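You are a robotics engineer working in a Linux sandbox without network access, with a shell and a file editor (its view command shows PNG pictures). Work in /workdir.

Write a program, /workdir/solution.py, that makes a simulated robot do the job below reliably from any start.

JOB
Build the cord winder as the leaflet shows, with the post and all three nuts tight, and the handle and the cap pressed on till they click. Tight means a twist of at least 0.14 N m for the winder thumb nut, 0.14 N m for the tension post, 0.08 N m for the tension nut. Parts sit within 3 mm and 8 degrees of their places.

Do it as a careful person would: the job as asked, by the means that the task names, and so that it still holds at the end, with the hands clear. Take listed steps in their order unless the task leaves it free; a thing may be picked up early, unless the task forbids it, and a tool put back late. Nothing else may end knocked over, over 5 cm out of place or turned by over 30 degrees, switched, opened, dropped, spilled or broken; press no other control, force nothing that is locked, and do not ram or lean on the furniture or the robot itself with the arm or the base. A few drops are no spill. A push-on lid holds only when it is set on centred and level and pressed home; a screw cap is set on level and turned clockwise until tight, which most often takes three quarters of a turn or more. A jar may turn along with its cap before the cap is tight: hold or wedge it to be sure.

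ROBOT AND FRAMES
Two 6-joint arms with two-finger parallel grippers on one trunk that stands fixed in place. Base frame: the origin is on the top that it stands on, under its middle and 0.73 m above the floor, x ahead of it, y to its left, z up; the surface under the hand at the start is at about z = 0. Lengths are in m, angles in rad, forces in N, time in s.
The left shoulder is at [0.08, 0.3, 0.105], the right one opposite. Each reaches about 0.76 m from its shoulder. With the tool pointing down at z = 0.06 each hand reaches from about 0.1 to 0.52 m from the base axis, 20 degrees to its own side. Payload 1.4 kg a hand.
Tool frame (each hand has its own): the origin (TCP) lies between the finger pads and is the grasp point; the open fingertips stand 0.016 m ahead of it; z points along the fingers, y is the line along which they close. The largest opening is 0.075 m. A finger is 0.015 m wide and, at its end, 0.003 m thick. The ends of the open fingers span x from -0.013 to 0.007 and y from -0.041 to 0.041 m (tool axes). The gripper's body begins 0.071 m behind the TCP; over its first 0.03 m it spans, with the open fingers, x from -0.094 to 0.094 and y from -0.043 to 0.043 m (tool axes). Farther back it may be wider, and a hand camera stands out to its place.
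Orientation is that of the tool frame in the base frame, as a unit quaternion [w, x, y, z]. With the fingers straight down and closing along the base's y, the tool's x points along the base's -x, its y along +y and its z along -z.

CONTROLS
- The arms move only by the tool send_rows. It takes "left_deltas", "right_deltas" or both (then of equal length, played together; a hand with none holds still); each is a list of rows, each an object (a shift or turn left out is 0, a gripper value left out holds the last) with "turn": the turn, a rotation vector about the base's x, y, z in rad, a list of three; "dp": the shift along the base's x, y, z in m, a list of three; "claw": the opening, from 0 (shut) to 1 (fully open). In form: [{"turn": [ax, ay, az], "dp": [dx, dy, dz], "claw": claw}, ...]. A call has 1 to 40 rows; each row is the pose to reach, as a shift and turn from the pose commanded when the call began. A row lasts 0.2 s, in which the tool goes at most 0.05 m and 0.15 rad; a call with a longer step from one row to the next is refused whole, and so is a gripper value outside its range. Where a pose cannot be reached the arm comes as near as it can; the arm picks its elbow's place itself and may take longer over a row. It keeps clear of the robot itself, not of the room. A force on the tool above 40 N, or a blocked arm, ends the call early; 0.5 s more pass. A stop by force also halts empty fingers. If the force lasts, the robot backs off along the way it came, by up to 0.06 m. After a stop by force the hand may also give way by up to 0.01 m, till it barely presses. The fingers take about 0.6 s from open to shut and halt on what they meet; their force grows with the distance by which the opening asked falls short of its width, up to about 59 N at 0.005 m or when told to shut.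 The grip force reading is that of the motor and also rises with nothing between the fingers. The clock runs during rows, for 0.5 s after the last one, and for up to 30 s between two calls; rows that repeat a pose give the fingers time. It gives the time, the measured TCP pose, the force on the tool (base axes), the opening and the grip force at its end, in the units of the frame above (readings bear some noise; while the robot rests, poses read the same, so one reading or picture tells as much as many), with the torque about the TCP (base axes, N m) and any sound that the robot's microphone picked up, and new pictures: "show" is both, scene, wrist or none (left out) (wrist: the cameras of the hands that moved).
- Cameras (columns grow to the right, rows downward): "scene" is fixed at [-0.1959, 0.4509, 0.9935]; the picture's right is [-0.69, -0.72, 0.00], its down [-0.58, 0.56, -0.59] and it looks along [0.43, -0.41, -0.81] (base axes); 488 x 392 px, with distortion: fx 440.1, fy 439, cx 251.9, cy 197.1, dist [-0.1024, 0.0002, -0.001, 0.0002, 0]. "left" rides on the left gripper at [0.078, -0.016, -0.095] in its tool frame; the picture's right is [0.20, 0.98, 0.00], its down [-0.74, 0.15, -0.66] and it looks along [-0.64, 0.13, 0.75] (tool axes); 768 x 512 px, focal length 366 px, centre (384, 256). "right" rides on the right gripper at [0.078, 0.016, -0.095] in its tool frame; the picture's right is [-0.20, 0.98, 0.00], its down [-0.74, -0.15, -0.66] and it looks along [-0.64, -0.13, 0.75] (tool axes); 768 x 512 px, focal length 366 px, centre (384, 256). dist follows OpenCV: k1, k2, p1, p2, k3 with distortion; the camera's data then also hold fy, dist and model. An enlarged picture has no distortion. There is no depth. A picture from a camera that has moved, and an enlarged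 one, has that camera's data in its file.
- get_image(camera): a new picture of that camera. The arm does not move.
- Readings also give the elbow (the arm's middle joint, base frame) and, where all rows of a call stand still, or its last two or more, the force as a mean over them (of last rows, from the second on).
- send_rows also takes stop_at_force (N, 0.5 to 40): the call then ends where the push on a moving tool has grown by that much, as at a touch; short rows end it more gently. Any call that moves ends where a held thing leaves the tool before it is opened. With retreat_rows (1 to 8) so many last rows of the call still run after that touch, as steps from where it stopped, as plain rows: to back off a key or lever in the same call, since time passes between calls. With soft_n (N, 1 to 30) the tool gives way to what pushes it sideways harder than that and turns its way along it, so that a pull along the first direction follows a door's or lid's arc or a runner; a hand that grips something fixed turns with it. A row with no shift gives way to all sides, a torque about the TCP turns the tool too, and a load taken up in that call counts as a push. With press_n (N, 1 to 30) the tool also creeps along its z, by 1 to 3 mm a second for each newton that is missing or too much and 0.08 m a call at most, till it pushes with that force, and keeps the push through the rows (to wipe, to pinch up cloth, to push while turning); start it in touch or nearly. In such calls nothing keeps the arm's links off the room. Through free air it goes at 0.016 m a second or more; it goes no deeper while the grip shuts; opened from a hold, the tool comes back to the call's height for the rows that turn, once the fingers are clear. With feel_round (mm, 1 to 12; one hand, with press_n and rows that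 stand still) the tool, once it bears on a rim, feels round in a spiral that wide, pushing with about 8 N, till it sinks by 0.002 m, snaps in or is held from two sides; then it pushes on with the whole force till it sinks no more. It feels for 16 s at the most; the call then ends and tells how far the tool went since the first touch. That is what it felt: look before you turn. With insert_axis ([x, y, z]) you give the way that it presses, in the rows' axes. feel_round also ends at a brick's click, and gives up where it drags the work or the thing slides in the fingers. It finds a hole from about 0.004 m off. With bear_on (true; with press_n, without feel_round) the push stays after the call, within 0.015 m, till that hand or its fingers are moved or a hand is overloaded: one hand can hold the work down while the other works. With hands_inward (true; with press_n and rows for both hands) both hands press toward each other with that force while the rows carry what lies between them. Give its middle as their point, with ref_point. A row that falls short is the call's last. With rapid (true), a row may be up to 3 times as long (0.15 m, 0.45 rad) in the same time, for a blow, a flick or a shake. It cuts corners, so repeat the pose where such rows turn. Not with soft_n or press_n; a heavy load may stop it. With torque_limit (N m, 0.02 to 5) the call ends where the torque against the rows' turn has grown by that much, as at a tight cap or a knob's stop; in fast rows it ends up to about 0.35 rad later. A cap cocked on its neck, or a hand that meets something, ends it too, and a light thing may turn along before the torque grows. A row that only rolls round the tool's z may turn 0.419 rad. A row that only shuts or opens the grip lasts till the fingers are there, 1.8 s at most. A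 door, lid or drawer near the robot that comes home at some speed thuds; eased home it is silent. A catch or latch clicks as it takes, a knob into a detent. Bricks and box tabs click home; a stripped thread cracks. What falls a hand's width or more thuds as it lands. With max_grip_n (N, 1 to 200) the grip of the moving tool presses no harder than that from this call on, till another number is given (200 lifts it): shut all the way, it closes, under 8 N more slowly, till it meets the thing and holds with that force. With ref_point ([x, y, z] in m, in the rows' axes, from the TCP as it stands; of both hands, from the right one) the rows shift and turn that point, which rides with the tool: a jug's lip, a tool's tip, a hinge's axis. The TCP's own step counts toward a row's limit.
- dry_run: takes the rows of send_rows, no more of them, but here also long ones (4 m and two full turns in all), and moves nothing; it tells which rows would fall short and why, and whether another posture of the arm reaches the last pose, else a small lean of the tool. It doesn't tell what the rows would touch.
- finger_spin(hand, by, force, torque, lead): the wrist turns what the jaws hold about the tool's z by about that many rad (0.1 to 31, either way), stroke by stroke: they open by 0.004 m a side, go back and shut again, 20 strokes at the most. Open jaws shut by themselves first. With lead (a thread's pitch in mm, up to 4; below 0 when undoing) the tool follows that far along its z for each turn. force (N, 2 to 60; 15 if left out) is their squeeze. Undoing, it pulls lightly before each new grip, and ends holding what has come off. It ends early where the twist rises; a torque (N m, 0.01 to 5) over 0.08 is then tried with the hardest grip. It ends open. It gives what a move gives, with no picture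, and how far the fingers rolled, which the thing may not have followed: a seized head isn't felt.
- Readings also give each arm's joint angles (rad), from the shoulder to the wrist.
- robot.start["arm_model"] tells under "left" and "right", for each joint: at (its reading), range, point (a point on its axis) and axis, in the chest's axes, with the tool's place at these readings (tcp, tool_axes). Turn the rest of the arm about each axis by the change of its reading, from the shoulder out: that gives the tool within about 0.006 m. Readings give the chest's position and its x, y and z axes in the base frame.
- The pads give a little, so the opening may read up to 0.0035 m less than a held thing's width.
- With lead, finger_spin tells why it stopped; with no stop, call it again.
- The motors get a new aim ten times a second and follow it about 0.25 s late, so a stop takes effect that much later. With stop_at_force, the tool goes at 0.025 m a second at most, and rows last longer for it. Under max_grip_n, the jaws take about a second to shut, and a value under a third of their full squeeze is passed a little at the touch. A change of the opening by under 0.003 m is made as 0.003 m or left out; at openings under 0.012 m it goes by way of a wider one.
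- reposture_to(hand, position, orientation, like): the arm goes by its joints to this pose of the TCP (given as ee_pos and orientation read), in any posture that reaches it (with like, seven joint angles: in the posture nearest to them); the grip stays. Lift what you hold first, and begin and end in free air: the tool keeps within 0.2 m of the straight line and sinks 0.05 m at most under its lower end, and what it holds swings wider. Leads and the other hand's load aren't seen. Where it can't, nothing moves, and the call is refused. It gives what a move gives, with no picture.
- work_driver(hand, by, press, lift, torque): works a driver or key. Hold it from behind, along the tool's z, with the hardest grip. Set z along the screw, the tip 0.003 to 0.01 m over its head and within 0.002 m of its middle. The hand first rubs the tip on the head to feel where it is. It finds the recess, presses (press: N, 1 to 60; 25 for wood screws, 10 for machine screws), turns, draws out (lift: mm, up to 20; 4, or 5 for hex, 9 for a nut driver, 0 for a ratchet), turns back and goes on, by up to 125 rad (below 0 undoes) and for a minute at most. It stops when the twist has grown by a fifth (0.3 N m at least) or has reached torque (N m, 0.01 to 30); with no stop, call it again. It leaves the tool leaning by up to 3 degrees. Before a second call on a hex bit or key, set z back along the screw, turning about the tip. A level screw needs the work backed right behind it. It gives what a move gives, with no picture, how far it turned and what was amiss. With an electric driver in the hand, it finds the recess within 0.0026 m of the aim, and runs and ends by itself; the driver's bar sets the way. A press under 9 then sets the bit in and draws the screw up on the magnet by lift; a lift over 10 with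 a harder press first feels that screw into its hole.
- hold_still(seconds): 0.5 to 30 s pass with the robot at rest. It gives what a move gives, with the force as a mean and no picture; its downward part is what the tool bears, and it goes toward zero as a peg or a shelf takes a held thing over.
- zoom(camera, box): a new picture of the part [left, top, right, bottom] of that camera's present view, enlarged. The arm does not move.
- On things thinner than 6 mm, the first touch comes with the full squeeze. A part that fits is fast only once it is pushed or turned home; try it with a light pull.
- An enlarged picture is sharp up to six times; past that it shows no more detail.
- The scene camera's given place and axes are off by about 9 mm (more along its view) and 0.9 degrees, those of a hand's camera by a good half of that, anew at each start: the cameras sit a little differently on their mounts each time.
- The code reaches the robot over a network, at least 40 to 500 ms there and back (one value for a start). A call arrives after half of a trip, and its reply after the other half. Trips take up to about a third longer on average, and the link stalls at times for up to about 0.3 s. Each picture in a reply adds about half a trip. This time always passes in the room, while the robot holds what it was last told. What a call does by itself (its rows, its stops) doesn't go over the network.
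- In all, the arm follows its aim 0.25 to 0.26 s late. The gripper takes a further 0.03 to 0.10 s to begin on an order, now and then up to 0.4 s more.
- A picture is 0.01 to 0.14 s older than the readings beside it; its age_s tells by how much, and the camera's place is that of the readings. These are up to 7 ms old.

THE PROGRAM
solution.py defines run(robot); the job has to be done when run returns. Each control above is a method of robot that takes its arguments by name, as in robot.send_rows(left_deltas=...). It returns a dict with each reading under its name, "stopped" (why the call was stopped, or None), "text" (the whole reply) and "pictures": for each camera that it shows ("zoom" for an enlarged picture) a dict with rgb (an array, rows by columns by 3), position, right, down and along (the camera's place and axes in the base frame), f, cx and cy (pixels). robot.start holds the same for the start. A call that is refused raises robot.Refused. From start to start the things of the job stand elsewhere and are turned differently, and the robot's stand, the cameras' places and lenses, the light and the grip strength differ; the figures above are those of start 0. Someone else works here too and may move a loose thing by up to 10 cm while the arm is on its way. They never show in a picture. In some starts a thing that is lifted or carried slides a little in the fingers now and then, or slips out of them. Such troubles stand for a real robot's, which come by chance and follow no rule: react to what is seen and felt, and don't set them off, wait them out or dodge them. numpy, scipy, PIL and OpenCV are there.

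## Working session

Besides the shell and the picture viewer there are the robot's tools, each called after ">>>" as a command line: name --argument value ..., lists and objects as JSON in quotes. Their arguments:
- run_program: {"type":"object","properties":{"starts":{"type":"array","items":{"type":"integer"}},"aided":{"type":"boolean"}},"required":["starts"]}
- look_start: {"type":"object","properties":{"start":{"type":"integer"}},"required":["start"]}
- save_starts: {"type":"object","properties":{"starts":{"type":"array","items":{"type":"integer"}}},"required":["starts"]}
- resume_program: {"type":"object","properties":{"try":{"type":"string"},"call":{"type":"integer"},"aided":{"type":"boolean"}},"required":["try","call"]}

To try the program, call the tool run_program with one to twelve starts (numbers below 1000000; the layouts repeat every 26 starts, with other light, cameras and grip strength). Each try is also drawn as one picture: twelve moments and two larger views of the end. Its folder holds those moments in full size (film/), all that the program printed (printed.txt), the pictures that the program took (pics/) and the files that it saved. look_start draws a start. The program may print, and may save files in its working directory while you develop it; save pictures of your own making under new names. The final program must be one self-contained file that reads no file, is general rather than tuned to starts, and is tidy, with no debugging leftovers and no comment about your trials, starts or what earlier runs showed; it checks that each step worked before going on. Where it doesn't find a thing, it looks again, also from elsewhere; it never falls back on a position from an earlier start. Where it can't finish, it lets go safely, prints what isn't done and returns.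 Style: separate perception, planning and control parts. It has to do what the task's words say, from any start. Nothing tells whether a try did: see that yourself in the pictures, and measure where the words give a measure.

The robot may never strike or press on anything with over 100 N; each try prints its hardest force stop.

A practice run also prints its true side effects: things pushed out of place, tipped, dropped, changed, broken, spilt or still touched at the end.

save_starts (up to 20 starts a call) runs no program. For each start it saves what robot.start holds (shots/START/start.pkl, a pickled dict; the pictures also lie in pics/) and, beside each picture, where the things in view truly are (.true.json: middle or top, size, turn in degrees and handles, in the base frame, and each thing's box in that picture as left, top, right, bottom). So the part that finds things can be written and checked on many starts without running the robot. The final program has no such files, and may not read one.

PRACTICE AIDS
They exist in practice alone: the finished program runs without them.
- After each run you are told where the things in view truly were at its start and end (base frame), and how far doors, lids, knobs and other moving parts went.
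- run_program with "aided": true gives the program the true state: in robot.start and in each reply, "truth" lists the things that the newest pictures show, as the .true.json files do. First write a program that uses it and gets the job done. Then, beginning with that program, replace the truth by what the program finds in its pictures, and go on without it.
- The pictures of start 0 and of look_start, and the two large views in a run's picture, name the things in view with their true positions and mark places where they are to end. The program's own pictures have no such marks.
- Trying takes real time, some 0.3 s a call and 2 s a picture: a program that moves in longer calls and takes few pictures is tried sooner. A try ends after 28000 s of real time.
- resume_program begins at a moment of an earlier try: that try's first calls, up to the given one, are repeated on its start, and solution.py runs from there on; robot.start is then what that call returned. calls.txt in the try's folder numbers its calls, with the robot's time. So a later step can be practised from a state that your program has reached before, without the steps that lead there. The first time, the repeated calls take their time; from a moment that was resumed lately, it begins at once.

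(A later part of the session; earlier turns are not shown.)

```bash
cd /workdir && cat src/k_job.py
```

```text
# ======================================================================================
# The job
# ======================================================================================

class Step:
    """One part of the leaflet and its place on the plate, or on the crank wheel where x is None (lengths in mm).

    gates: the heights over its place at which it has to find a way in.
    tooth: the turn in degrees by which to feel for teeth at the last gate. keyed: it has to line up with the pinion's flats.
    twist: the torque in N m that makes it tight. snaps: it is pressed on till it clicks.
    end: the height over its place to which the hand leads it before it is fastened or let go."""

    def __init__(self, name, kind, x, z, gates, tooth=0, keyed=False, twist=0.0, snaps=False, flipped=False, end=-3):
        self.name, self.kind, self.on_crank, self.keyed, self.twist, self.snaps = name, kind, x is None, keyed, twist, snaps
        self.place = pose(np.array([PIN_X if x is None else x, 0, z]) * MM) @ (kind.flip if flipped else np.eye(4))
        self.gates, self.tooth, self.fastens, self.end = np.array(gates) * MM, tooth * DEG, bool(twist or snaps), end * MM


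STEPS = [Step("reel pinion", PINION, REEL_X, 16, [80.4, 71.5]),
         Step("idler gear", IDLER, IDLER_X, 16, [26.4, 19.5, 9.4], tooth=4),
         Step("crank wheel", CRANK, CRANK_X, 16, [48, 39.5, 9.4], tooth=3),
         Step("crank handle", HANDLE, None, 38, [24], snaps=True, end=5),
         Step("idler cap", CAP, IDLER_X, 36.8, [6.2], snaps=True),
         Step("thumb nut on the crank wheel", THUMB_NUT, CRANK_X, 55, [9.8], twist=0.14, end=2),
         Step("drive flange", DRIVE_FLANGE, REEL_X, 29.5, [66.9, 56.5], keyed=True, end=7),
         Step("reel core", CORE, REEL_X, 35.3, [61.1, 5.6]),
         Step("top flange", TOP_FLANGE, REEL_X, 73, [23.4, 13, 5.7]),
         Step("thumb nut on the reel", THUMB_NUT, REEL_X, 87, [10.2], twist=0.14, end=2),
         Step("tension post", POST, POST_X, 5.9, [8.4], twist=0.14, end=1),
         Step("lower tension disc", DISC, POST_X, 46.7, [25.6], end=1.5),
         Step("upper tension disc", DISC, POST_X, 51.4, [24.6], flipped=True, end=1.5),
         Step("tension spring", SPRING, POST_X, 52.4, [23.6], end=1),
         Step("cord guide", GUIDE, SLOT_X, 2, [12]),
         Step("tension nut", TENSION_NUT, POST_X, 66, [11.1], twist=0.08, end=3)]


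class Handling:
    """Finds loose parts and gets them into a hand in the right way."""

    def __init__(self, rig, survey):
        self.rig, self.room, self.survey = rig, rig.room, survey
        self.misses, self.efforts, self.failures = [], collections.Counter(), collections.Counter()

    def rooms(self, part):
        return {arm.model: self.rig.room_of(arm).without(part) for arm in self.rig.arms.values()}

    def leeway(self, part):
        """The room that the fingers need beside a part; it grows while attempts to take the part fail."""
        return 1.5 * MM * min(self.failures[part], 3)

    def takings(self, part, awkward=False):
        grasps = grasps_of(part, ground_of(part, self.room.things), awkward)
        found = [taking for arm, room in self.rooms(part).items() for taking in takings_of(arm, room, part, grasps, self.leeway(part))]
        for missed in (hand for hand in self.misses if np.linalg.norm(hand[:3, 3] - part.middle) < part.mesh.size + 15 * MM):
            for taking in found:
                taking.cost += 4 * np.exp(5 * (np.trace(missed[:3, :3].T @ (part.pose @ taking.grasp.hand)[:3, :3]) - 3))
        return sorted(found, key=lambda taking: taking.cost)

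    def take(self, part, taking):
        """Take a part; a way of taking it that fails is avoided afterwards."""
        self.misses.append(part.pose @ taking.grasp.hand)
        self.failures[part] += 1
        hold = Hold.take(self.rig, part, taking)
        self.misses.pop()
        self.failures[part] = self.efforts[part] = 0
        return hold

    def spots(self, part):
        ground = np.argwhere(grown(self.survey.tabletop, -12)) * SEARCH_GRID.pitch + SEARCH_GRID.corner
        return free_spots(self.room.without(part), ground, list(self.rooms(part)), part)

    def find(self, kind, upright=1.0):
        """A loose part of a kind, freshly looked at; one with its z as upright as given is preferred."""
        for _ in range(5):
            if kind in self.survey.missing() and (kind is DISC or not self.survey.loose(kind)):
                self.survey.search([kind], self.survey.last_known.get(kind))
            parts = self.survey.loose(kind)
            if not parts:
                break
            part = min(parts, key=lambda part: -part.pose[2, 2] * upright)
            self.efforts[part] += 1
            if self.efforts[part] == 5:
                self.survey.question(part)
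            elif self.survey.inspect(part):
                return part
        raise Trouble(f"the {kind.name} cannot be found")

    def plan(self, part, goal_for):
        """The cost of getting a part to a goal, the first taking, and the layover to which that leads, if any."""
        plans = []
        for awkward in (False, True):
            plans.append(plan_fetching(self.rooms(part), part, self.takings(part, awkward), goal_for, self.spots(part)))
            if plans[-1][1]:
                break
        return plans[-1]

    def fetch(self, step, goal_for):
        """Take the step's part so that it can be brought to its goal, first turning it or making room if need be."""
        for _ in range(8):
            part = self.find(step.kind, step.place[2, 2])
            cost, taking, layover = self.plan(part, goal_for)
            DEV.say(' plan %.1f' % cost, taking and (taking.arm.side, round(taking.grasp.lean / DEG)), 'layover' if layover else '')  #DEV
            if taking is None:
                self.make_room(part, goal_for)
                continue
            hold = self.take(part, taking)
            if layover is None:
                return hold
            hold.set_down(layover.goal_for(hold.grasp))
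        raise Trouble(f"the {step.kind.name} cannot be brought the right way up")

    def make_room(self, part, goal_for):
        """Make a part easier to take, by moving a neighbour aside or by sliding the part itself."""
        neighbours = sorted((other for other in self.survey.loose() if other is not part and other.kind is not DISC),
                            key=lambda other: np.linalg.norm(other.middle - part.middle) - other.mesh.size)[:4]
        if self.clear_for(lambda: self.plan(part, goal_for)[1], neighbours):
            return
        for suffices in (True, False):
            if self.shove(part, suffices) or self.clear_for(functools.partial(self.plan_shove, part, suffices), neighbours):
                return
        if not self.failures.pop(part, 0):
            raise Trouble(f"the {part.kind.name} cannot be taken as it lies")

    def clear_for(self, planner, neighbours):
        """Move one of some parts aside if the planner then finds a plan. Tells whether one was moved."""
        things = self.room.things
        for group in [[other] for other in neighbours] + [neighbours]:
            self.room.things = [thing for thing in things if thing not in group]
            helps = planner()
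            self.room.things = things
            if helps and (any(self.set_aside(other) for other in group) or any(self.shove(other, False) for other in group)):
                return True
        return False

    def set_aside(self, part):
        """Move a part to a roomy place. Tells whether that could be done, or the part has gone by itself."""
        if not self.survey.inspect(part):
            return True
        layover = Layover(part, self.spots(part))
        for awkward in (False, True):
            taking = plan_transfer(self.rooms(part), self.takings(part, awkward), layover.goal_for)[1]
            if taking:
                DEV.say(' aside', part.kind.name, taking.arm.side, round(taking.grasp.lean / DEG))  #DEV
                hold = self.take(part, taking)
                hold.set_down(layover.goal_for(hold.grasp))
                return True
        return False

    def plan_shove(self, part, suffices):
        """The taking behind a part and a way to slide it to a handier place, or None; suffices: it can be taken there."""
        rooms, ground = self.rooms(part), ground_of(part, self.room.things)
        if holders_near(self.room.things, part.kind, part.middle, 7 * MM):
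            return None
        grasps = grasps_of(part, ground)
        for way in ways_to_ease(self.room.without(part), list(rooms), part):
            moved = Thing(part.mesh, shifted(part.pose, way), part.kind)
            if suffices and sum(len(takings_of(arm, room, moved, grasps, self.leeway(part))) for arm, room in rooms.items()) < 3:
                continue
            shoves = [shove_along(arm, Room([*room.things, part]), part, ground, way) for arm, room in rooms.items()]
            if any(shoves) and self.survey.tabletop[SEARCH_GRID.index(moved.middle)]:
                return min(filter(None, shoves), key=lambda taking: taking.cost), way
        return None

    def shove(self, part, suffices):
        """Slide a part to a handier place. Tells whether there was a way to."""
        plan = self.plan_shove(part, suffices)
        if plan:
            DEV.say(' shove', part.kind.name, plan[0].arm.side, plan[1] * 1e3, 180 - tilt_of(part.pose @ plan[0].grasp.hand) / DEG)  #DEV
            Hold.shove(self.rig, part, *plan)
        return plan is not None

    def put_away(self, hold):
        """Leave a part that is in a hand at a roomy place, or else where it was taken."""
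        lying = Thing(hold.part.mesh, hold.kind.flip, hold.kind)
        goal = Layover(lying, self.spots(hold.part)).goal_for(hold.grasp)
        hold.set_down(Goal(np.concatenate([goal.poses, hold.origin[None]]), np.r_[goal.costs, 20], goal.lift))


class Job:
    """Builds the winder step by step."""

    def __init__(self, robot):
        self.rig = Rig(robot)
        self.room, self.survey, self.handling = self.rig.room, None, None
        self.placed, self.fastened, self.done = {}, set(), []
        self.key_offsets = itertools.cycle(np.array([0, 30, 10, 40, -10, 20]) * DEG)

    def take_stock(self):
        """Find everything."""
        if self.survey is None:
            self.survey = Survey(self.rig, *self.rig.get_bearings())
            self.handling = Handling(self.rig, self.survey)
            for board in self.room.of_shape(BOARD):
                self.rig.calibrate(self.rig.nearest(board.middle), BOARD, 4)
        self.survey.search(KIT)
        self.room.put(LOW_THINGS)
        DEV.surveyed(self)  #DEV
        return True

    def persist(self, action, tries):
        """Repeat an action till it tells that it is done, recovering from troubles. Tells whether it came to that."""
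        for _ in range(tries):
            try:
                self.recover()
                if action():
                    return True
            except Trouble as trouble:
                print("Trying again, as", trouble)
                self.rig.troubled = True
        return False

    def recover(self):
        """After a trouble, get the working hand empty and clear, and each arm's command known."""
        hold, arm = self.rig.hold, self.rig.working
        if hold and hold.part in self.survey.mounted:
            hold.let_go(30 * MM)
        elif hold and hold.is_held():
            hold.arm.withdraw(20 * MM)
            self.handling.put_away(hold)
        elif hold:
            hold.part.pose, self.rig.hold = hold.pose, None
            self.survey.forget(hold.part)
        if self.rig.troubled and arm:
            arm.relax()
            arm.set_gap(min(arm.gap + 8 * MM * (arm.gap < self.rig.NARROW or arm.squeezing), FULL_OPENING))
            with contextlib.suppress(Trouble):
                arm.withdraw(30 * MM)
        self.rig.troubled = False
        for arm in self.rig.arms.values():
            if arm.adrift:
                self.rig.use(arm)
                self.rig.park(arm)

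    def clear_plate(self):
        """Move one loose part off the plate. Tells whether none is left that could be moved."""
        self.survey.track_down()
        plate = Room(self.room.of_shape(PLATE))
        for part in self.survey.loose():
            over = apply(part.pose, part.kind.skin[:, :3]) * [1, 1, 0] + 5 * MM * EZ
            if plate.gaps(over, 0.0, 10 * MM).min() < -4 * MM and self.handling.set_aside(part):
                return False
        return True

    def build(self):
        for step in STEPS:
            DEV.step(self, step)  #DEV
            self.persist(self.clear_plate, 8)
            if not self.persist(functools.partial(self.advance, step), 12):
                return
            self.done.append(step)

    def finish(self):
        """Let go, park the arms and tell what is not done."""
        self.persist(lambda: self.rig.working is None or self.rig.park(self.rig.working) is None, 4)
        left = [step.name for step in STEPS if step not in self.done]
        print("Not done: " + ", ".join(left) if left else "The cord winder is built.")

    def built_in(self, kind):
        return next(part for part in self.placed.values() if part.kind is kind)

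    def seat_of(self, step):
        return (self.built_in(CRANK).pose if step.on_crank else self.rig.calibration.plate) @ step.place

    def goal_of(self, step, grasp):
        """The ways to put a step's part, so held, in its place; one to be pressed or screwed is best held from above."""
        kind = step.kind
        turns = np.pi + np.arange(-75, 76, 7.5) * DEG if kind is CRANK else np.array([0, np.pi]) if kind is GUIDE else full_circle(24)
        costs = 3 * np.abs(turns - np.pi) * (kind is CRANK) + 2.0 * (step.fastens and grasp.lean > 10 * DEG)
        seat = self.seat_of(step) @ (kind.flip if kind.reversible and grasp.lean > 90 * DEG else np.eye(4))
        return Goal(spun(seat, turns), costs if grasp.width > Grasp.THIN else np.inf, step.gates[0] + 10 * MM)

    def mount(self, step, part):
        """Take a part to be on the step's spindle. Gives the part."""
        self.placed[step] = part
        self.survey.mounted.add(part)
        self.fastened.discard(step)
        return part

    def advance(self, step):
        """Bring a step's part one stage on: onto its spindle, down to its seat, or fast. Tells whether it is built in."""
        if step not in self.placed and self.survey.lost_near(step.kind, self.seat_of(step)[:3, 3]):
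            self.room.things.append(self.mount(step, Thing(step.kind.mesh, self.seat_of(step), step.kind)))
        height = self.check(step) if step in self.placed else None
        if height is not None and height < 2.5 * MM and (step in self.fastened or not step.fastens):
            return True
        hold, seat = self.put_on(step) if height is None else self.retake(step, height)
        for gate in step.gates[1:]:
            if height is None or gate < height + 3 * MM:
                seat = hold.lead_through(seat, gate, step.tooth * (gate == step.gates[-1]))
            if seat is None:
                raise Trouble(f"the {step.name} does not go down")
        if step.keyed:
            flats = azimuth(self.built_in(PINION).pose[:3, 0]) + next(self.key_offsets)
            hold.line_up(shifted(seat, step.end * EZ), flats, step.kind.period)
            DEV.keyed(hold, flats)  #DEV
        elif height is not None or step.gates[-1] - 7 * MM > step.end:
            hold.glide(shifted(seat, step.end * EZ), 5 * MM)
        left = hold.pose
        if step.fastens and hold.grasp.lean < 12 * DEG:
            if hold.press_home() if step.snaps else Screwing(hold, seat, step.twist).run():
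                self.fastened.add(step)
            left = seat
        hold.let_go(max(30 * MM, step.gates[0] - 12 * MM), left)
        return False

    def sight_seat(self, step, arm, view, load=()):
        """The motion that takes a step's seat from where it is thought to be to where a view shows it."""
        shift, before = self.rig.misplacement(view, load), self.seat_of(step)
        if step.on_crank or step.keyed and load:
            wheel = self.built_in(CRANK if step.on_crank else PINION)
            picture = arm.enlarged(view, wheel.middle, wheel.mesh.size + 10 * MM)
            fit = fit_seated(view, picture, wheel.kind, shift @ wheel.pose, [*self.room.without(wheel).things, *load])
            DEV.say('  wheel', fit.support, fit.visible, difference(view.camera @ fit.pose, shift @ wheel.pose) * DEV.U6)  #DEV
            if fit.support > 0.35:
                seen = view.camera @ fit.pose
                wheel.pose = upright(*wheel.pose[:3, 3], azimuth((inv(shift) @ seen)[:3, 0]))
                if step.on_crank:
                    return shifted(shift, (apply(seen, step.place[:3, 3]) - apply(shift, before[:3, 3])) * [1, 1, 0])
        return shift

    def put_on(self, step):
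        """Fetch the step's part and lead it past its first gate. Gives the hold and the seat as the hand finds it."""
        hold = self.handling.fetch(step, functools.partial(self.goal_of, step))
        self.rig.listen()
        for _ in range(4):
            goal = self.goal_of(step, hold.grasp)
            turn = inv(self.seat_of(step)) @ hold.carry_over(goal)
            view, planned = hold.look(), self.seat_of(step) @ turn
            seat = self.sight_seat(step, hold.arm, view, [Thing(hold.part.mesh, hold.pose, hold.kind)]) @ planned
            DEV.hover(hold, seat, planned)  #DEV
            if tilt_of(hold.pose @ inv(seat)) > 8 * DEG:
                continue
            if step.kind is POST:
                hold.gauge(view, shifted(seat, (PLATE_TOP * MM - step.place[2, 3]) * EZ + 9 * MM * self.rig.calibration.plate[:3, 0]))
            found = hold.lead_through(seat, step.gates[0])
            if found is not None and not (step.kind.tips and hold.has_tipped()):
                self.mount(step, hold.part)
                return hold, found
            hold.arm.withdraw(goal.lift - hold.height_over(seat))
        raise Trouble(f"the {step.name} does not go on")

    def retake(self, step, height):
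        """Grip a part that is on its spindle at a height over its seat; a part to be fastened is gripped from above."""
        part = self.placed[step]
        ground = part.kind.bottom(part.pose) - 5 * MM * (part.kind is DISC)
        grasps = [grasp for grasp in grasps_of(part, ground) if grasp.lean < 10 * DEG or not step.fastens]
        takings = [taking for arm, room in self.handling.rooms(part).items() for taking in takings_of(arm, room, part, grasps)]
        if not takings:
            raise Trouble(f"the {step.name} cannot be gripped where it is")
        taking = min(takings, key=lambda taking: taking.cost + 3 * taking.grasp.lean + strains_at([taking.arm], part.middle[None]).item())
        arm = self.rig.arms[taking.arm.side]
        part.pose = self.sight_seat(step, arm, Hold.hover(self.rig, arm, part, taking)) @ part.pose
        Hold.come_down(arm, part, taking.grasp)
        return Hold.close(self.rig, arm, part, taking.grasp), shifted(part.pose, -height * EZ)

    def check(self, step):
        """How high over its seat a placed part is seen to be; None if it is not there after all."""
        part, avoid, best = self.placed[step], [], None
        rises = np.unique(np.round(np.r_[0, 4 * MM, 8 * MM, step.gates[1:], step.gates[0] - 4 * MM], 3))
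        for attempt in range(3):
            arm = self.rig.working
            near = arm and not attempt and np.linalg.norm(arm.hand[:3, 3] - part.middle) < 0.13
            arm, view = (arm, self.rig.look(arm)) if near else self.rig.look_at(part.middle, part.mesh.size, avoid)
            avoid.append(unit(view.camera[:3, 3] - part.middle))
            seat = self.seat_of(step)
            seat = turned(seat, (azimuth(part.pose[:3, 0]) - azimuth(seat[:3, 0])) * EZ)
            shown = self.sight_seat(step, arm, view) @ seat
            picture = arm.enlarged(view, part.middle, part.mesh.size + 12 * MM + 0.5 * rises[-1])
            others = self.room.without(part).things
            fit = fit_seated(view, picture, step.kind, shown, others, rises)
            seen = Thing(part.mesh, view.camera @ fit.pose, part.kind)
            miss = difference(seen.pose, shown)
            DEV.checked(view, step, fit, miss, shown)  #DEV
            if fit.visible > 0.25 and np.linalg.norm(miss[:2]) < 3.5 * MM and Scan(view).has_colour(seen, others):
                best = max(best or (0,), (fit.support, miss[2], miss[5]))
                if fit.support > 0.4 and miss[2] < 2.5 * MM or fit.support > 0.5 and step.fastens and step not in self.fastened:
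                    break
        if best is None or best[0] < 0.3:
            self.survey.forget(self.placed.pop(step))
            return None
        _, height, turn = best
        seat = self.seat_of(step)
        seat = turned(seat, (azimuth(part.pose[:3, 0]) - azimuth(seat[:3, 0]) + turn * (not step.keyed)) * EZ)
        part.pose = shifted(seat, height * (height > 2.5 * MM) * EZ)
        return height


def run(robot):
    job = Job(robot)
    DEV.job = job  #DEV
    if job.persist(job.take_stock, 5):
        job.build()
    job.finish()
```

```bash
cd /workdir && sed -n 185,215p src/f_finding.py; cat src/j_skills.py
```

```text
def level_under(things, point):
    """The height of the plate or the board at a point, or else of the table."""
    for mesh, top in ((PLATE, PLATE_TOP), (BOARD, BOARD_TOP)):
        for thing in things:
            if thing.mesh is mesh and mesh.distance(apply(inv(thing.pose), [[*point[:2], 5 * MM]]))[0] < 0:
                return top * MM
    return 0.0


def ground_of(part, things):
    """The height of what a part lies on; under a disc on its peg that is the board."""
    bottom = part.kind.bottom(part.pose)
    return max(min(level_under(things, part.middle), bottom), bottom - 10 * MM)


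def holders_near(things, kind, point, radius):
    """The poses in which the board's holders near a point keep a part of a kind."""
    poses = [thing.pose @ T for thing in things if thing.mesh is BOARD for held, T in HOLDERS if held is kind]
    return [T for T in poses if np.linalg.norm((T[:3, 3] - point)[:2]) < radius]


def along_sight(view, T, point, rise):
    """T moved along the line of sight through a point till it lies higher by rise."""
    sight = point - view.camera[:3, 3]
    return shifted(T, sight * rise / min(sight[2], -0.02))


def resting_guesses(view, kind, point, things):
    """For each way to rest, the poses that a part could have with its middle on the line of sight through a point."""
    for rest in kind.rests:


# ======================================================================================
# Control: taking, leaving and fitting parts
# ======================================================================================

class Hold:
    """A part in a hand."""

    def __init__(self, rig, arm, part, grasp):
        self.rig, self.arm, self.part, self.kind, self.grasp = rig, arm, part, part.kind, grasp
        self.origin, rig.hold = part.pose, self
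        rig.room.things.remove(part)

    @classmethod
    def take(cls, rig, part, taking):
        """Grip a loose part and lift it."""
        arm = cls.reach_for(rig, part, taking)
        hold = cls.close(rig, arm, part, taking.grasp)
        arm.withdraw(Taking.LIFT, Taking.DRAW)
        return hold

    @classmethod
    def shove(cls, rig, part, taking, way):
        """Slide a loose part along a way with the shut fingers."""
        arm = cls.reach_for(rig, part, taking)
        arm.glide(shifted(part.pose @ taking.grasp.hand, 1.1 * way), 4 * MM)
        part.pose = shifted(part.pose, way)
        arm.glide(shifted(arm.hand, 4 * MM * (EZ - unit(way))))
        arm.withdraw(Taking.LIFT, Taking.DRAW)

    @classmethod
    def reach_for(cls, rig, part, taking):
        """Go over a loose part, look at it once more and come down, feeling for the ground if it is near. Gives the arm."""
        arm, grasp, others = rig.arms[taking.arm.side], taking.grasp, rig.room.without(part).things
        below = room_below(part, grasp, taking.gap, ground_of(part, others))
        view = cls.hover(rig, arm, part, taking)
        rig.sight_marks(view)
        picture = arm.enlarged(view, part.middle, part.mesh.size + 14 * MM)
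        fit = refit_part(view, picture, part, 13 * MM, others, rig.height_doubt(view, part.middle))
        DEV.note('refit', view, part=part, fit=fit)  #DEV
        if fit.support < 0.3:
            raise Trouble(f"the {part.kind.name} is not where it was")
        before, part.pose = part.pose, view.camera @ fit.pose
        if not part.kind.sides:
            grasp.hand = upright(0, 0, 0, azimuth((inv(part.pose) @ before)[:3, 0])) @ grasp.hand
        cls.come_down(arm, part, grasp)
        sunk = arm.touch_down(part.pose @ grasp.hand, Grasp.PAD, below, 9 * MM) if below < 4.5 * MM else None
        DEV.say('  touch below %.1f' % (below * 1e3), sunk and sunk * 1e3, arm.force)  #DEV
        if sunk is not None:
            if sunk < below - 7 * MM:
                raise Trouble(f"the fingers met something over the {part.kind.name}")
            aside = (with_depth_mended(view, part, below - sunk, MM) - part.pose)[:2, 3]
            part.pose = shifted(part.pose, [*aside, below - sunk])
            arm.glide(shifted(part.pose @ grasp.hand, -min(below, 0.7 * MM) * EZ))
        return arm

    @staticmethod
    def hover(rig, arm, part, taking):
        rig.use(arm)
        rig.travel(arm, arm.model.solve(backed_off(part.pose @ taking.grasp.hand, Taking.LIFT, Taking.DRAW)), taking.gap)
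        return rig.look(arm)

    @staticmethod
    def come_down(arm, part, grasp):
        goal = part.pose @ grasp.hand
        arm.glide(backed_off(goal, Taking.LIFT + 2 * MM), 10 * MM)
        arm.trim(Grasp.PAD, apply(goal, Grasp.PAD), 1.5 * MM, 2)
        arm.glide(goal, 7 * MM)
        if (apply(arm.hand, Grasp.PAD) - apply(goal, Grasp.PAD))[2] > 7 * MM:
            raise Trouble(f"the fingers met something over the {part.kind.name}")

    @classmethod
    def close(cls, rig, arm, part, grasp):
        miss = arm.settle(part.pose @ grasp.hand, Grasp.PAD)
        arm.grip(part.kind.squeeze)
        DEV.say('  closed gap %.1f of %.1f' % (arm.gap * 1e3, grasp.width * 1e3), miss * 1e3, arm.force)  #DEV
        if not -4.5 * MM < arm.gap - grasp.width < 2.5 * MM:
            raise Trouble(f"the fingers did not close on the {part.kind.name}")
        return cls(rig, arm, part, grasp.closed(inv(part.pose) @ arm.hand))

    @property
    def pose(self):
        return self.arm.hand @ inv(self.grasp.hand)

    @property
    def foot(self):
        """The middle of the part's lower end, in the hand's frame."""
        return apply(inv(self.grasp.hand), self.kind.height * EZ * (self.pose[2, 2] < 0))

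    def is_held(self):
        return self.arm.gap > max(self.grasp.width - 9 * MM, 0.25 * self.grasp.width)

    def look(self):
        """Find how the part sits between the fingers. Gives the view."""
        if not self.is_held():
            raise Trouble(f"the {self.kind.name} has slipped out")
        view = self.rig.look(self.arm)
        picture = self.arm.enlarged(view, apply(self.pose, self.part.mesh.centre), self.part.mesh.size + 6 * MM)
        fit = fit_load(view, picture, self.kind, self.grasp.hand)
        DEV.say('  load sup %.2f' % fit.support, difference(self.arm.model.mount @ fit.pose, inv(self.grasp.hand)) * DEV.U6)  #DEV
        DEV.note('load', view, part=self.part, fit=fit, hand=self.grasp.hand)  #DEV
        if fit.support > 0.25:
            self.grasp = Grasp(self.kind, inv(self.arm.model.mount @ fit.pose), self.grasp.width)
        return view

    def carry_over(self, goal):
        """Carry the part to the lift above the best pose of a goal. Gives that pose."""
        cost, T = goal.best(self.arm.model, self.rig.room_of(self.arm), self.grasp)
        if cost == np.inf:
            cost, T = goal.best(self.arm.model, self.rig.room_of(self.arm), self.grasp, -3 * MM)
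        if cost == np.inf:
            raise Trouble(f"the {self.kind.name} cannot be left as it is held")
        self.rig.travel(self.arm, self.arm.model.solve(shifted(T, goal.lift * EZ) @ self.grasp.hand), load=self.grasp.load)
        return T

    def glide(self, T, pace=15 * MM):
        self.arm.glide(T @ self.grasp.hand, pace)

    def release(self):
        self.arm.relax()
        self.arm.set_gap(min(self.grasp.width + Grasp.ROOM_TO_LEAVE + MM, FULL_OPENING))

    def let_go(self, lift, T=None):
        """Leave the part, which then is at the pose T if that is known better than the hand tells."""
        self.part.pose = self.pose if T is None else T
        self.release()
        self.rig.hold = None
        self.rig.room.things.append(self.part)
        self.arm.withdraw(lift)

    def set_down(self, goal):
        T = self.carry_over(goal)
        self.look()
        self.glide(shifted(T, 6 * MM * EZ))
        self.arm.touch_down(T @ self.grasp.hand, self.foot, -MM, 7 * MM)
        self.let_go(goal.lift, self.kind.grounded(self.pose, self.kind.bottom(T)))

    def gauge(self, view, T):
        """Correct how deep the part is thought to sit in the hand, by standing it where its pose is known to be T."""
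        self.glide(shifted(T, 7 * MM * EZ), 8 * MM)
        sunk = self.arm.touch_down(T @ self.grasp.hand, self.foot, 0.0, 6 * MM)
        DEV.say('  gauge', sunk and sunk * 1e3)  #DEV
        if sunk is not None and abs(sunk) < 6 * MM:
            sight = apply(self.pose, self.part.mesh.centre) - apply(self.arm.hand, view.arm.mount[:3, 3])
            self.grasp.hand = inv(shifted(self.pose, sight * sunk / min(sight[2], -0.05))) @ self.arm.hand
        self.glide(shifted(T, 4 * MM * EZ))

    def has_tipped(self):
        """Whether a new look shows that the part has turned between the fingers."""
        before = self.grasp.hand[2, :3]
        self.look()
        return angle_between(before, self.grasp.hand[2, :3]) > 9 * DEG

    def height_over(self, T):
        """How high the part's foot is over where it would be in the pose T."""
        return (apply(self.arm.hand, self.foot) - apply(T @ self.grasp.hand, self.foot))[2]

    def poise(self, T):
        """Bring the part down to a pose in free air, its foot truly over its place. Gives how far the arm droops."""
        droop = 0.0
        if not -1.2 * MM < self.height_over(T) < 3 * MM:
            self.glide(shifted(T, 3 * MM * EZ), 8 * MM)
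            droop = np.clip(3 * MM - self.height_over(T), -MM, 6 * MM)
            self.glide(shifted(T, droop * EZ), 3 * MM)
        self.arm.trim(self.foot, apply(T @ self.grasp.hand, self.foot), 0.5 * MM, 4)
        return droop

    def can_be_at(self, T):
        """Whether the hand can hold the part in a pose, with room to spare for the joints."""
        body = self.rig.body(self.arm)
        q = self.arm.model.solve(np.array([shifted(T, rise * EZ) for rise in (0, 6 * MM)]) @ self.grasp.hand)
        return body.reaches(q).all() and body.clearance(q).min() > -MM

    def line_up(self, T, wanted, period):
        """Turn the part at the pose T till it points in a wanted direction, give or take whole periods."""
        least = wrap((wanted - azimuth(T[:3, 0])) * 2 * np.pi / period) * period / (2 * np.pi)
        goal = next((each for each in spun(T, np.array([least, least - np.sign(least) * period])) if self.can_be_at(each)), T)
        for each in (T, goal):
            self.glide(shifted(each, 4 * MM * EZ), 8 * MM)
        self.poise(goal)

    def lead_through(self, seat, gate, tooth=0.0):
        """Lower the part past a height over its seat at which it may catch. Gives the seat as turned or shifted, or None.

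        It feels for teeth by turning, and else ever further to the sides, mostly along the pads, where it is least sure."""
        random, across = np.random.default_rng(round(self.arm.reply["clock"])), unit(self.arm.hand[:3, 1] * [1, 1, 0])
        for attempt in range(10 if tooth else 8):
            aim = turned(seat, tooth * ((attempt + 1) // 2) * (-1) ** attempt * EZ)
            if not tooth:
                aside = random.uniform(0.3, 0.5) * (-1) ** attempt * np.cross(across, EZ) + random.uniform(-0.25, 0.25) * across
                aim = shifted(aim, attempt * MM * aside)
            if attempt and tooth and not self.can_be_at(shifted(aim, gate * EZ)):
                continue
            droop = self.poise(shifted(aim, (gate + 2.5 * MM) * EZ))
            e0 = apply(self.arm.hand, self.foot) - apply(aim @ self.grasp.hand, self.foot)  #DEV
            self.glide(shifted(aim, (gate + min(droop, 2 * MM) - 7 * MM) * EZ), 2.5 * MM)
            DEV.gate(self, gate, attempt, e0, apply(self.arm.hand, self.foot) - apply(aim @ self.grasp.hand, self.foot), droop)  #DEV
            if self.height_over(aim) < gate - 2.8 * MM:
                return aim
            if self.kind.tips and self.has_tipped():
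                break
        return None

    def press_home(self):
        """Press down ever harder till the part clicks. Tells whether it did."""
        arm = self.arm
        arm.grip(200)
        for force in (8, 15, 22, 28, 34, 40, 45):
            if self.rig.clicked() or arm.force[2] > 32:
                break
            arm.exert(self.pose[:3, 3], -force * EZ)
            DEV.say('  press', force, arm.force, self.pose[2, 3] * 1e3, arm.heard)  #DEV
        return self.rig.clicked()


class Screwing:
    """Turns a part that sits on its thread home, stroke by stroke, and tightens it."""

    def __init__(self, hold, seat, twist):
        self.hold, self.arm, self.axis, self.twist = hold, hold.arm, seat[:3, 3], twist
        self.body = hold.rig.body(hold.arm, hold.grasp.width + Grasp.ROOM_TO_LEAVE + MM)
        self.squeeze = 80 * twist + 4

    def arc_of(self, hand):
        return arc_nearest(screwing_arcs(self.body, hand, self.axis, MM))

    def run(self):
        """Tells whether the part has become tight."""
        arm, kind = self.arm, self.hold.kind
        self.start_thread()
        hand = turned(arm.hand, swing_between(arm.hand[:3, 2], -EZ))
        hand[:3, 3] = self.axis + (kind.waists[0, 1] + 2 * MM + FINGER_TIP[0, 2]) * EZ
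        arc = self.arc_of(hand)
        if arc is None:
            raise Trouble(f"there is no room to turn the {kind.name}")
        self.hold.release()
        at, turned_by = np.clip(0, *arc), 0.0
        arm.glide(turned(hand, at * EZ))
        DEV.say('  arc', np.array(arc) / DEG)  #DEV
        while turned_by < 16 * 2 * np.pi:
            arm.circle(hand, self.axis, at, arc[1])
            arm.grip(self.squeeze)
            if not self.hold.is_held():
                raise Trouble(f"the {kind.name} is not on its thread")
            stiff = self.stroke(hand, arc[1], arc[0])
            turned_by += arc[1] - arc[0]
            self.hold.release()
            at = self.angle_of(hand, arc[0])
            if stiff or turned_by > 7 * 2 * np.pi:
                start = min(arc[0] + 100 * DEG, arc[1])
                arm.circle(hand, self.axis, at, start)
                if self.tighten(hand, start, arc[0]):
                    return True
                self.hold.release()
                at = self.angle_of(hand, start)
        return False

    def angle_of(self, hand, near):
        """By how much the hand is turned from a pose."""
        return near + wrap(azimuth(self.arm.hand[:3, 0]) - azimuth(hand[:3, 0]) - near)

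    def start_thread(self):
        """Press lightly while turning the part back and then forward, without letting go of it."""
        hand = shifted(self.arm.hand, (self.axis - self.hold.pose[:3, 3]) * [1, 1, 0])
        arc = self.arc_of(hand)
        if arc and arc[0] <= 0 <= arc[1]:
            self.arm.grip(self.squeeze)
            self.stroke(hand, 0, arc[1], 2.5)
            self.stroke(hand, arc[1], arc[0], 2.5)

    def stroke(self, hand, start, end, force=1.5):
        """Turn with a light grip, in which a seated part slips. Tells whether the part resisted."""
        try:
            self.arm.circle(hand, self.axis, start, end, force)
        except Trouble:
            DEV.say('  stroke stopped', self.arm.reply['stopped'])  #DEV
            if np.linalg.norm(self.arm.force) > 20:
                raise
            return True
        DEV.stroke(self, hand, end)  #DEV
        return self.arm.twist > 0.07 + 0.35 * self.twist

    def tighten(self, hand, start, end):
        """Turn by small steps with the hardest grip. Tells whether the twist rose well over what makes the part tight."""
        arm, enough, twists = self.arm, 0.11 + 1.8 * self.twist, [0.0]
        arm.grip(200)
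        for angle in np.arange(start - 4 * DEG, end, -4 * DEG):
            arm.follow(arm.model.solve(turned(hand, angle * EZ)[None]))
            twists.append(arm.twist)
            DEV.twisted(self, hand, angle)  #DEV
            if twists[-1] > enough or len(twists) > 8 and max(twists) < 0.14:
                break
        return max(twists) > 0.85 * enough
```

```bash
cd /workdir && cat src/i_survey.py; cat tools/t11.py
```

```text
class Survey:
    """Keeps the things in the room in step with what the cameras show, and searches for missing parts."""

    POINTS = lattice(np.arange(-0.15, 0.85, 0.03), np.arange(-0.9, 0.8, 0.03), [5 * MM])

    def __init__(self, rig, stand, views):
        self.rig, self.room, self.stand = rig, rig.room, stand
        self.bare = self.tabletop = np.zeros(SEARCH_GRID.shape, bool)
        self.mounted, self.riddles, self.last_known, self.just_gone, self.doubted = set(), [], {}, set(), None
        for view in views:
            self.chart(Scan(view))
        self.seek_board(views)

    def loose(self, kind=None):
        """The parts that are not on the plate's spindles, or those of one kind."""
        return [thing for thing in self.room.things if thing.kind and kind in (None, thing.kind) and thing not in self.mounted]

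    def missing(self):
        known = [thing.kind for thing in self.room.things if thing is not self.doubted]
        return {kind for kind in KIT if known.count(kind) < KIT.count(kind)}

    def forget(self, part):
        self.last_known[part.kind] = part.middle
        self.just_gone.add(part.kind)
        self.mounted.discard(part)
        if part in self.room.things:
            self.room.things.remove(part)

    def lost_near(self, kind, point):
        """Whether a part of a kind is missing that was last known to be over a point."""
        return kind in self.missing() and kind in self.last_known and np.linalg.norm((self.last_known[kind] - point)[:2]) < 15 * MM

    def seek_board(self, views):
        place = None if self.room.of_shape(BOARD) else find_board(views)
        if place is not None:
            self.room.put(BOARD, place)
            self.rig.calibration.guess(BOARD, place)

    def chart(self, scan):
        """Note where the table is bare, and from that how far it reaches and where the cones stand."""
        near = SEARCH_GRID.distance_to(scan.view.camera[:3, 3]) < 1.6 * scan.view.camera[2, 3]
        self.bare = self.bare | grown(scan.view.from_above(scan.table.astype(np.float32), SEARCH_GRID) > 0.9, -1) & near
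        if grown(self.bare, -2).any():
            self.tabletop = tabletop_of(self.bare)
            self.room.put(CONE, *possible_cones(self.stand, grown(self.bare, 1), self.tabletop))

    def notice(self, arm, view):
        """Forget the parts that a view shows to be gone, and find those that are missing. Gives the scan."""
        self.seek_board([view])
        self.rig.sight_marks(view)
        scan = Scan(view)
        self.chart(scan)
        for part in self.loose():
            if scan.lacks(part, self.rig.room_of(arm).without(part).things):
                DEV.say('  gone', part.kind.name, part.middle * 1e3)  #DEV
                self.forget(part)
        if self.missing():
            scan.compare(self.rig.room_of(arm).things, self.tabletop)
        blobs = blobs_of(scan.strange)
        while blobs and self.missing():
            blob = blobs.pop(0) & scan.strange
            part = self.identify(arm, scan, blob)
            if part:
                self.admit(part)
                scan.explain(part)
                blobs[:0] = blobs_of(grown(grown(blob & scan.strange, -2), 2))
        return scan

    def identify(self, arm, scan, blob):
        """The part that a patch of a view shows, or None; a patch that may be a missing part is kept as a riddle."""
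        view, leads = scan.view, scan.leads(blob)
        wanted = {kind: point for kind, point in leads.items() if kind in self.missing() and self.may_hold_part(point[None])[0]}
        if not wanted:
            return None
        point = np.mean(list(leads.values()), axis=0)
        direction = unit(view.camera[:3, 3] - point)
        if scan.distance(point) < 0.5 and direction[2] > 0.45:
            radius = max(np.linalg.norm(at - point) + 1.3 * kind.mesh.size for kind, at in leads.items()) + 10 * MM
            picture = arm.enlarged(view, point, radius)
            whole = not (grown(blob, 3) & scan.hand).any() and view.picture.contains(view.pixels(point), 30)
            for guesses, choice in [(resting_guesses, leads), (leaning_guesses, wanted)][:1 + whole]:
                for part, support in likely_parts(view, picture, choice, self.room.things, guesses):
                    DEV.found(scan, part, guesses, self.is_new(part))  #DEV
                    if scan.bears_out(part, support) and self.is_new(part):
                        return part
        DEV.say('  riddle', point * 1e3, [k.name.split()[-1] for k in wanted], int(blob.sum() / (scan.scale(point) * MM) ** 2))  #DEV
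        self.riddles.append((point, set(wanted), direction))
        return None

    def is_new(self, part):
        """Whether a part is neither known already nor stuck in something else."""
        others = Room(thing for thing in self.room.things if thing.kind or thing.mesh in (POLE, SHOULDER))
        known = any(np.linalg.norm(other.middle - part.middle) < 0.9 * part.mesh.size for other in self.loose(part.kind))
        return not known and not others.fills(part)

    def admit(self, part):
        """Take in a part that has been found; smaller ones that would be stuck in it were mistaken."""
        for other in self.loose():
            if other.mesh.size < part.mesh.size and Room([part]).fills(other):
                self.forget(other)
        self.room.things.append(part)

    def may_hold_part(self, points):
        """Which of the points lie on the open table and within reach."""
        reach = np.min([np.linalg.norm(points - arm.kinematics.origin, axis=1) for arm in self.rig.arms.values()], 0)
        tall = Room(self.room.of_shape(SHOULDER, POLE, LEAFLET, BEHIND_LEAFLET))
        return (reach < 0.8) & (tall.gaps(points, 0.0, MM) > 0) & grown(self.tabletop, 20)[SEARCH_GRID.index(points)]

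    def outlooks(self, arm):
        """High postures over the table, and how well each of them shows each of the survey's points."""
        q = self.rig.postures[arm.side][:3000]
        hands = arm.model.hand(q)[:, :3, 3]
        q = q[self.tabletop[SEARCH_GRID.index(hands)] & (hands[:, 2] > 0.11)]
        shown = [np.clip(sharpness(self.rig.last_view[arm.side], batch, self.POINTS) * 4 - 2.7, 0, 1).astype(np.float16)
                 for batch in np.array_split(q, 30)]
        return q, np.vstack(shown)

    def interest(self, near):
        """How likely a missing part is at each of the survey's points."""
        cells = SEARCH_GRID.index(self.POINTS)
        likely = np.where(self.tabletop[cells], np.where(grown(self.bare, -1)[cells], 0.15, 1.0), 0.3)
        if near is not None:
            likely = 0.01 * likely + 2 * np.exp(-(np.linalg.norm((self.POINTS - near)[:, :2], axis=1) / 0.11) ** 2)
        return self.may_hold_part(self.POINTS) * likely

    def look_about(self, outlooks, interest):
        """Take the view that shows most of what is of interest, and lose interest in what it showed."""
        gains = {arm: shown.astype(np.float32) @ interest * (1.3 if arm is self.rig.working else 1) for arm, (_, shown) in outlooks.items()}
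        for arm in sorted(gains, key=lambda arm: -gains[arm].max(initial=0)):
            q, shown = outlooks[arm]
            route = first_reachable(self.rig.body(arm, Rig.NARROW), arm.q, q[np.argsort(-gains[arm])[:400]])
            if route:
                self.rig.use(arm)
                arm.move(route, claw=Rig.NARROW)
                scan = self.notice(arm, self.rig.look(arm))
                plain = scan.view.from_above(np.float32(~scan.hidden(self.rig.room_of(arm).things)), SEARCH_GRID)
                interest *= 1 - shown[np.abs(q - route[-1]).sum(1).argmin()] * (0.3 + 0.6 * plain[SEARCH_GRID.index(self.POINTS)])
                return

    def solve_riddle(self, kinds, visited):
        """Look closely at the patch that was most often taken for one of the kinds. Tells whether there was one."""
        def beside(point, riddles):
            return [riddle for riddle in riddles if np.linalg.norm((riddle[0] - point)[:2]) < 25 * MM]

        riddles = [riddle for riddle in self.riddles if riddle[1] & kinds and len(beside(riddle[0], visited)) < 2
                   and not any(part.kind in riddle[1] and np.linalg.norm(part.middle - riddle[0]) < part.mesh.size for part in self.loose())]
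        if not riddles:
            return False
        point = max(riddles, key=lambda riddle: min(len(beside(riddle[0], riddles)), 4) - 5 * len(beside(riddle[0], visited)))[0]
        self.riddles = [riddle for riddle in self.riddles if np.linalg.norm((riddle[0] - point)[:2]) >= 25 * MM]
        avoid = [direction for _, _, direction in beside(point, visited)]
        try:
            arm, view = self.rig.look_at(point, 45 * MM, avoid)
        except OutOfSight:
            return False
        visited.append((point, kinds, unit(view.camera[:3, 3] - point)))
        self.notice(arm, view)
        return True

    def search(self, kinds, near=None, views=30):
        """Look about till none of the kinds is missing, beginning near a point if one is given."""
        outlooks = {arm: self.outlooks(arm) for arm in self.rig.arms.values()}
        interest, visited = self.interest(near), []
        for count in range(views):
            wanted = set(kinds) & self.missing()
            if not wanted:
                break
            DEV.say(' search', count, [k.name.split()[-1] for k in wanted], 'interest %.1f' % interest.sum())  #DEV
            if count < (6 if near is None else 0) or count % 3 == 2 or not self.solve_riddle(wanted, visited):
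                self.look_about(outlooks, interest)

    def track_down(self):
        """Search near where they were for the parts that have lately gone."""
        while self.just_gone:
            kind = self.just_gone.pop()
            if kind in self.missing():
                self.search([kind], self.last_known[kind], 9)

    def question(self, part):
        """Search for one more part of the same kind; if there is one, the first was mistaken."""
        self.doubted = part
        try:
            self.search([part.kind], views=14)
        finally:
            self.doubted = None
        if sum(thing.kind is part.kind for thing in self.room.things) > KIT.count(part.kind):
            self.forget(part)

    def inspect(self, part):
        """Look closely at a loose part to learn just how it lies. Tells whether it is there."""
        kind, poll, avoid = part.kind, Poll(part.kind), []
        for _ in range(4):
            lying = kind.blind and abs(part.pose[2, 2]) < 0.5
            try:
                arm, view = self.rig.look_at(part.middle, part.mesh.size, avoid, part.pose[:3, 2] if lying else None)
            except OutOfSight:
                break
            avoid.append(unit(view.camera[:3, 3] - part.middle))
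            self.notice(arm, view)
            if part not in self.room.things:
                return False
            picture, others = arm.enlarged(view, part.middle, part.mesh.size + 16 * MM), self.room.without(part).things
            fits = search_part(view, picture, kind, part.middle, 16 * MM, others)
            if not fits or fits[0].support < 0.45 or at_rest(view, kind, view.camera @ fits[0].pose, others) is None:
                fits += search_part(view, picture, kind, part.middle, 12 * MM, others, leaning_guesses)
            fits = sorted((fit for fit in fits if fit.visible > 0.5), key=lambda fit: -fit.evidence)
            unsure = fits and kind.blind and abs(bore_contrast(picture, kind, fits[0].pose)[1]) < 0.3
            poll.add(view, fits, 0.1 if unsure else 1.0)
            DEV.inspected(view, part, fits, poll)  #DEV
            if poll.votes:
                part.pose, lead = poll.result()
                if lead > 0.12:
                    return True
        if sum(weight for _, weight in poll.votes) < 0.15:
            self.forget(part)
        return part in self.room.things
# offline planner test from true poses
exec(open('/workdir/tools/rp.py').read()); exec(open('exp/full.py').read().split('def print')[0])
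dev.one_thread(); import builtins
OUT=[]; DEV.say=lambda *a:OUT.append(' '.join(str(np.round(x)) if isinstance(x,(float,np.ndarray)) else str(x) for x in a).strip())
class FS(Survey):
    def __init__(s,rig): s.rig,s.room=rig,rig.room; s.mounted=set(); s.last_known={}; s.doubted=None; s.just_gone=set(); s.tabletop=(SEARCH_GRID.x>-0.1)&(SEARCH_GRID.x<0.8)&(np.abs(SEARCH_GRID.y)<0.75)
    def inspect(s,p): return True
    def search(s,*a): pass
def take(cls,rig,part,t):
    h=cls(rig,rig.arms[t.arm.side],part,t.grasp.closed()); return h
def set_down(s,goal):
    c,T=goal.best(s.arm.model,s.rig.room_of(s.arm),s.grasp); assert c<np.inf
    T=at_rest_(s.kind,T); s.part.pose=T; s.rig.hold=None; s.rig.room.things.append(s.part)
def at_rest_(kind,T):
    down=-T[2,:3]; rest=min(kind.rests,key=lambda r:kind.apart(down,-r[2,:3])); face=-rest[2,:3]
    if not kind.sides: face=np.r_[unit(down[:2])*np.linalg.norm(face[:2]),abs(face[2])*np.sign(down[2]) if kind.reversible else face[2]]
    T=kind.grounded(turned(T,swing_between(T[:3,:3]@face,-EZ),apply(T,kind.mesh.centre)),0.); return T@kind.flip if kind.reversible and T[2,2]<0 else T
def shove(cls,rig,part,t,way): part.pose=shifted(part.pose,way)
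Hold.take=classmethod(take); Hold.set_down=set_down; Hold.shove=classmethod(shove)
def world(run):
    R=Replay(run); n=int(next(l for l in open(R.run+'/log.txt') if 'STEP' in l).split()[0]); n=min(m for m in R.views if m>n)
    job=Job(R); rig=job.rig; cal=rig.calibration
    for sd,a in cal.arms.items(): v=R.views[R.last_view(n,sd)]; a.set_errors(v['errors']); a.mount=v['mount']
    cal.guess(PLATE,R.views[n]['plate']); rig.room.things=R.things(n)
    job.survey=FS(rig); job.handling=Handling(rig,job.survey)
    return rig,job
if __name__=='__main__':
  rng=np.random.default_rng(int(sys.argv[1]))
  for s in sys.argv[2:]:
    rig,job=world(s); res=[]
    for p in job.survey.loose(): p.pose=turned(p.pose,EZ*rng.uniform(0,6.3)*(abs(p.pose[2,2])<.9),p.middle)
    for st in STEPS:
        if not job.survey.loose(st.kind): continue
        OUT.clear(); t0=time.time(); ok=True
        for _ in range(8):
            if job.clear_plate(): break
        try: h=job.handling.fetch(st,functools.partial(job.goal_of,st)); part=h.part; rig.room.things.append(part)
        except Trouble as e: OUT.append('FAIL '+str(e)); part=job.survey.loose(st.kind)[0]
        if len(OUT)>1 or time.time()-t0>5 or float(OUT[0].split()[1])>10: res.append('  %s (%.0fs): %s'%(st.name,time.time()-t0,' | '.join(OUT).replace('plan ','').replace("'",'').replace('right','R').replace('left','L').replace('layover','lay')))
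        part.pose=job.seat_of(st)@upright(0,0,0,np.pi*(st.kind is CRANK)); job.placed[st]=part; job.survey.mounted.add(part)
    builtins.print(s,'\n'.join(res),flush=True)
```

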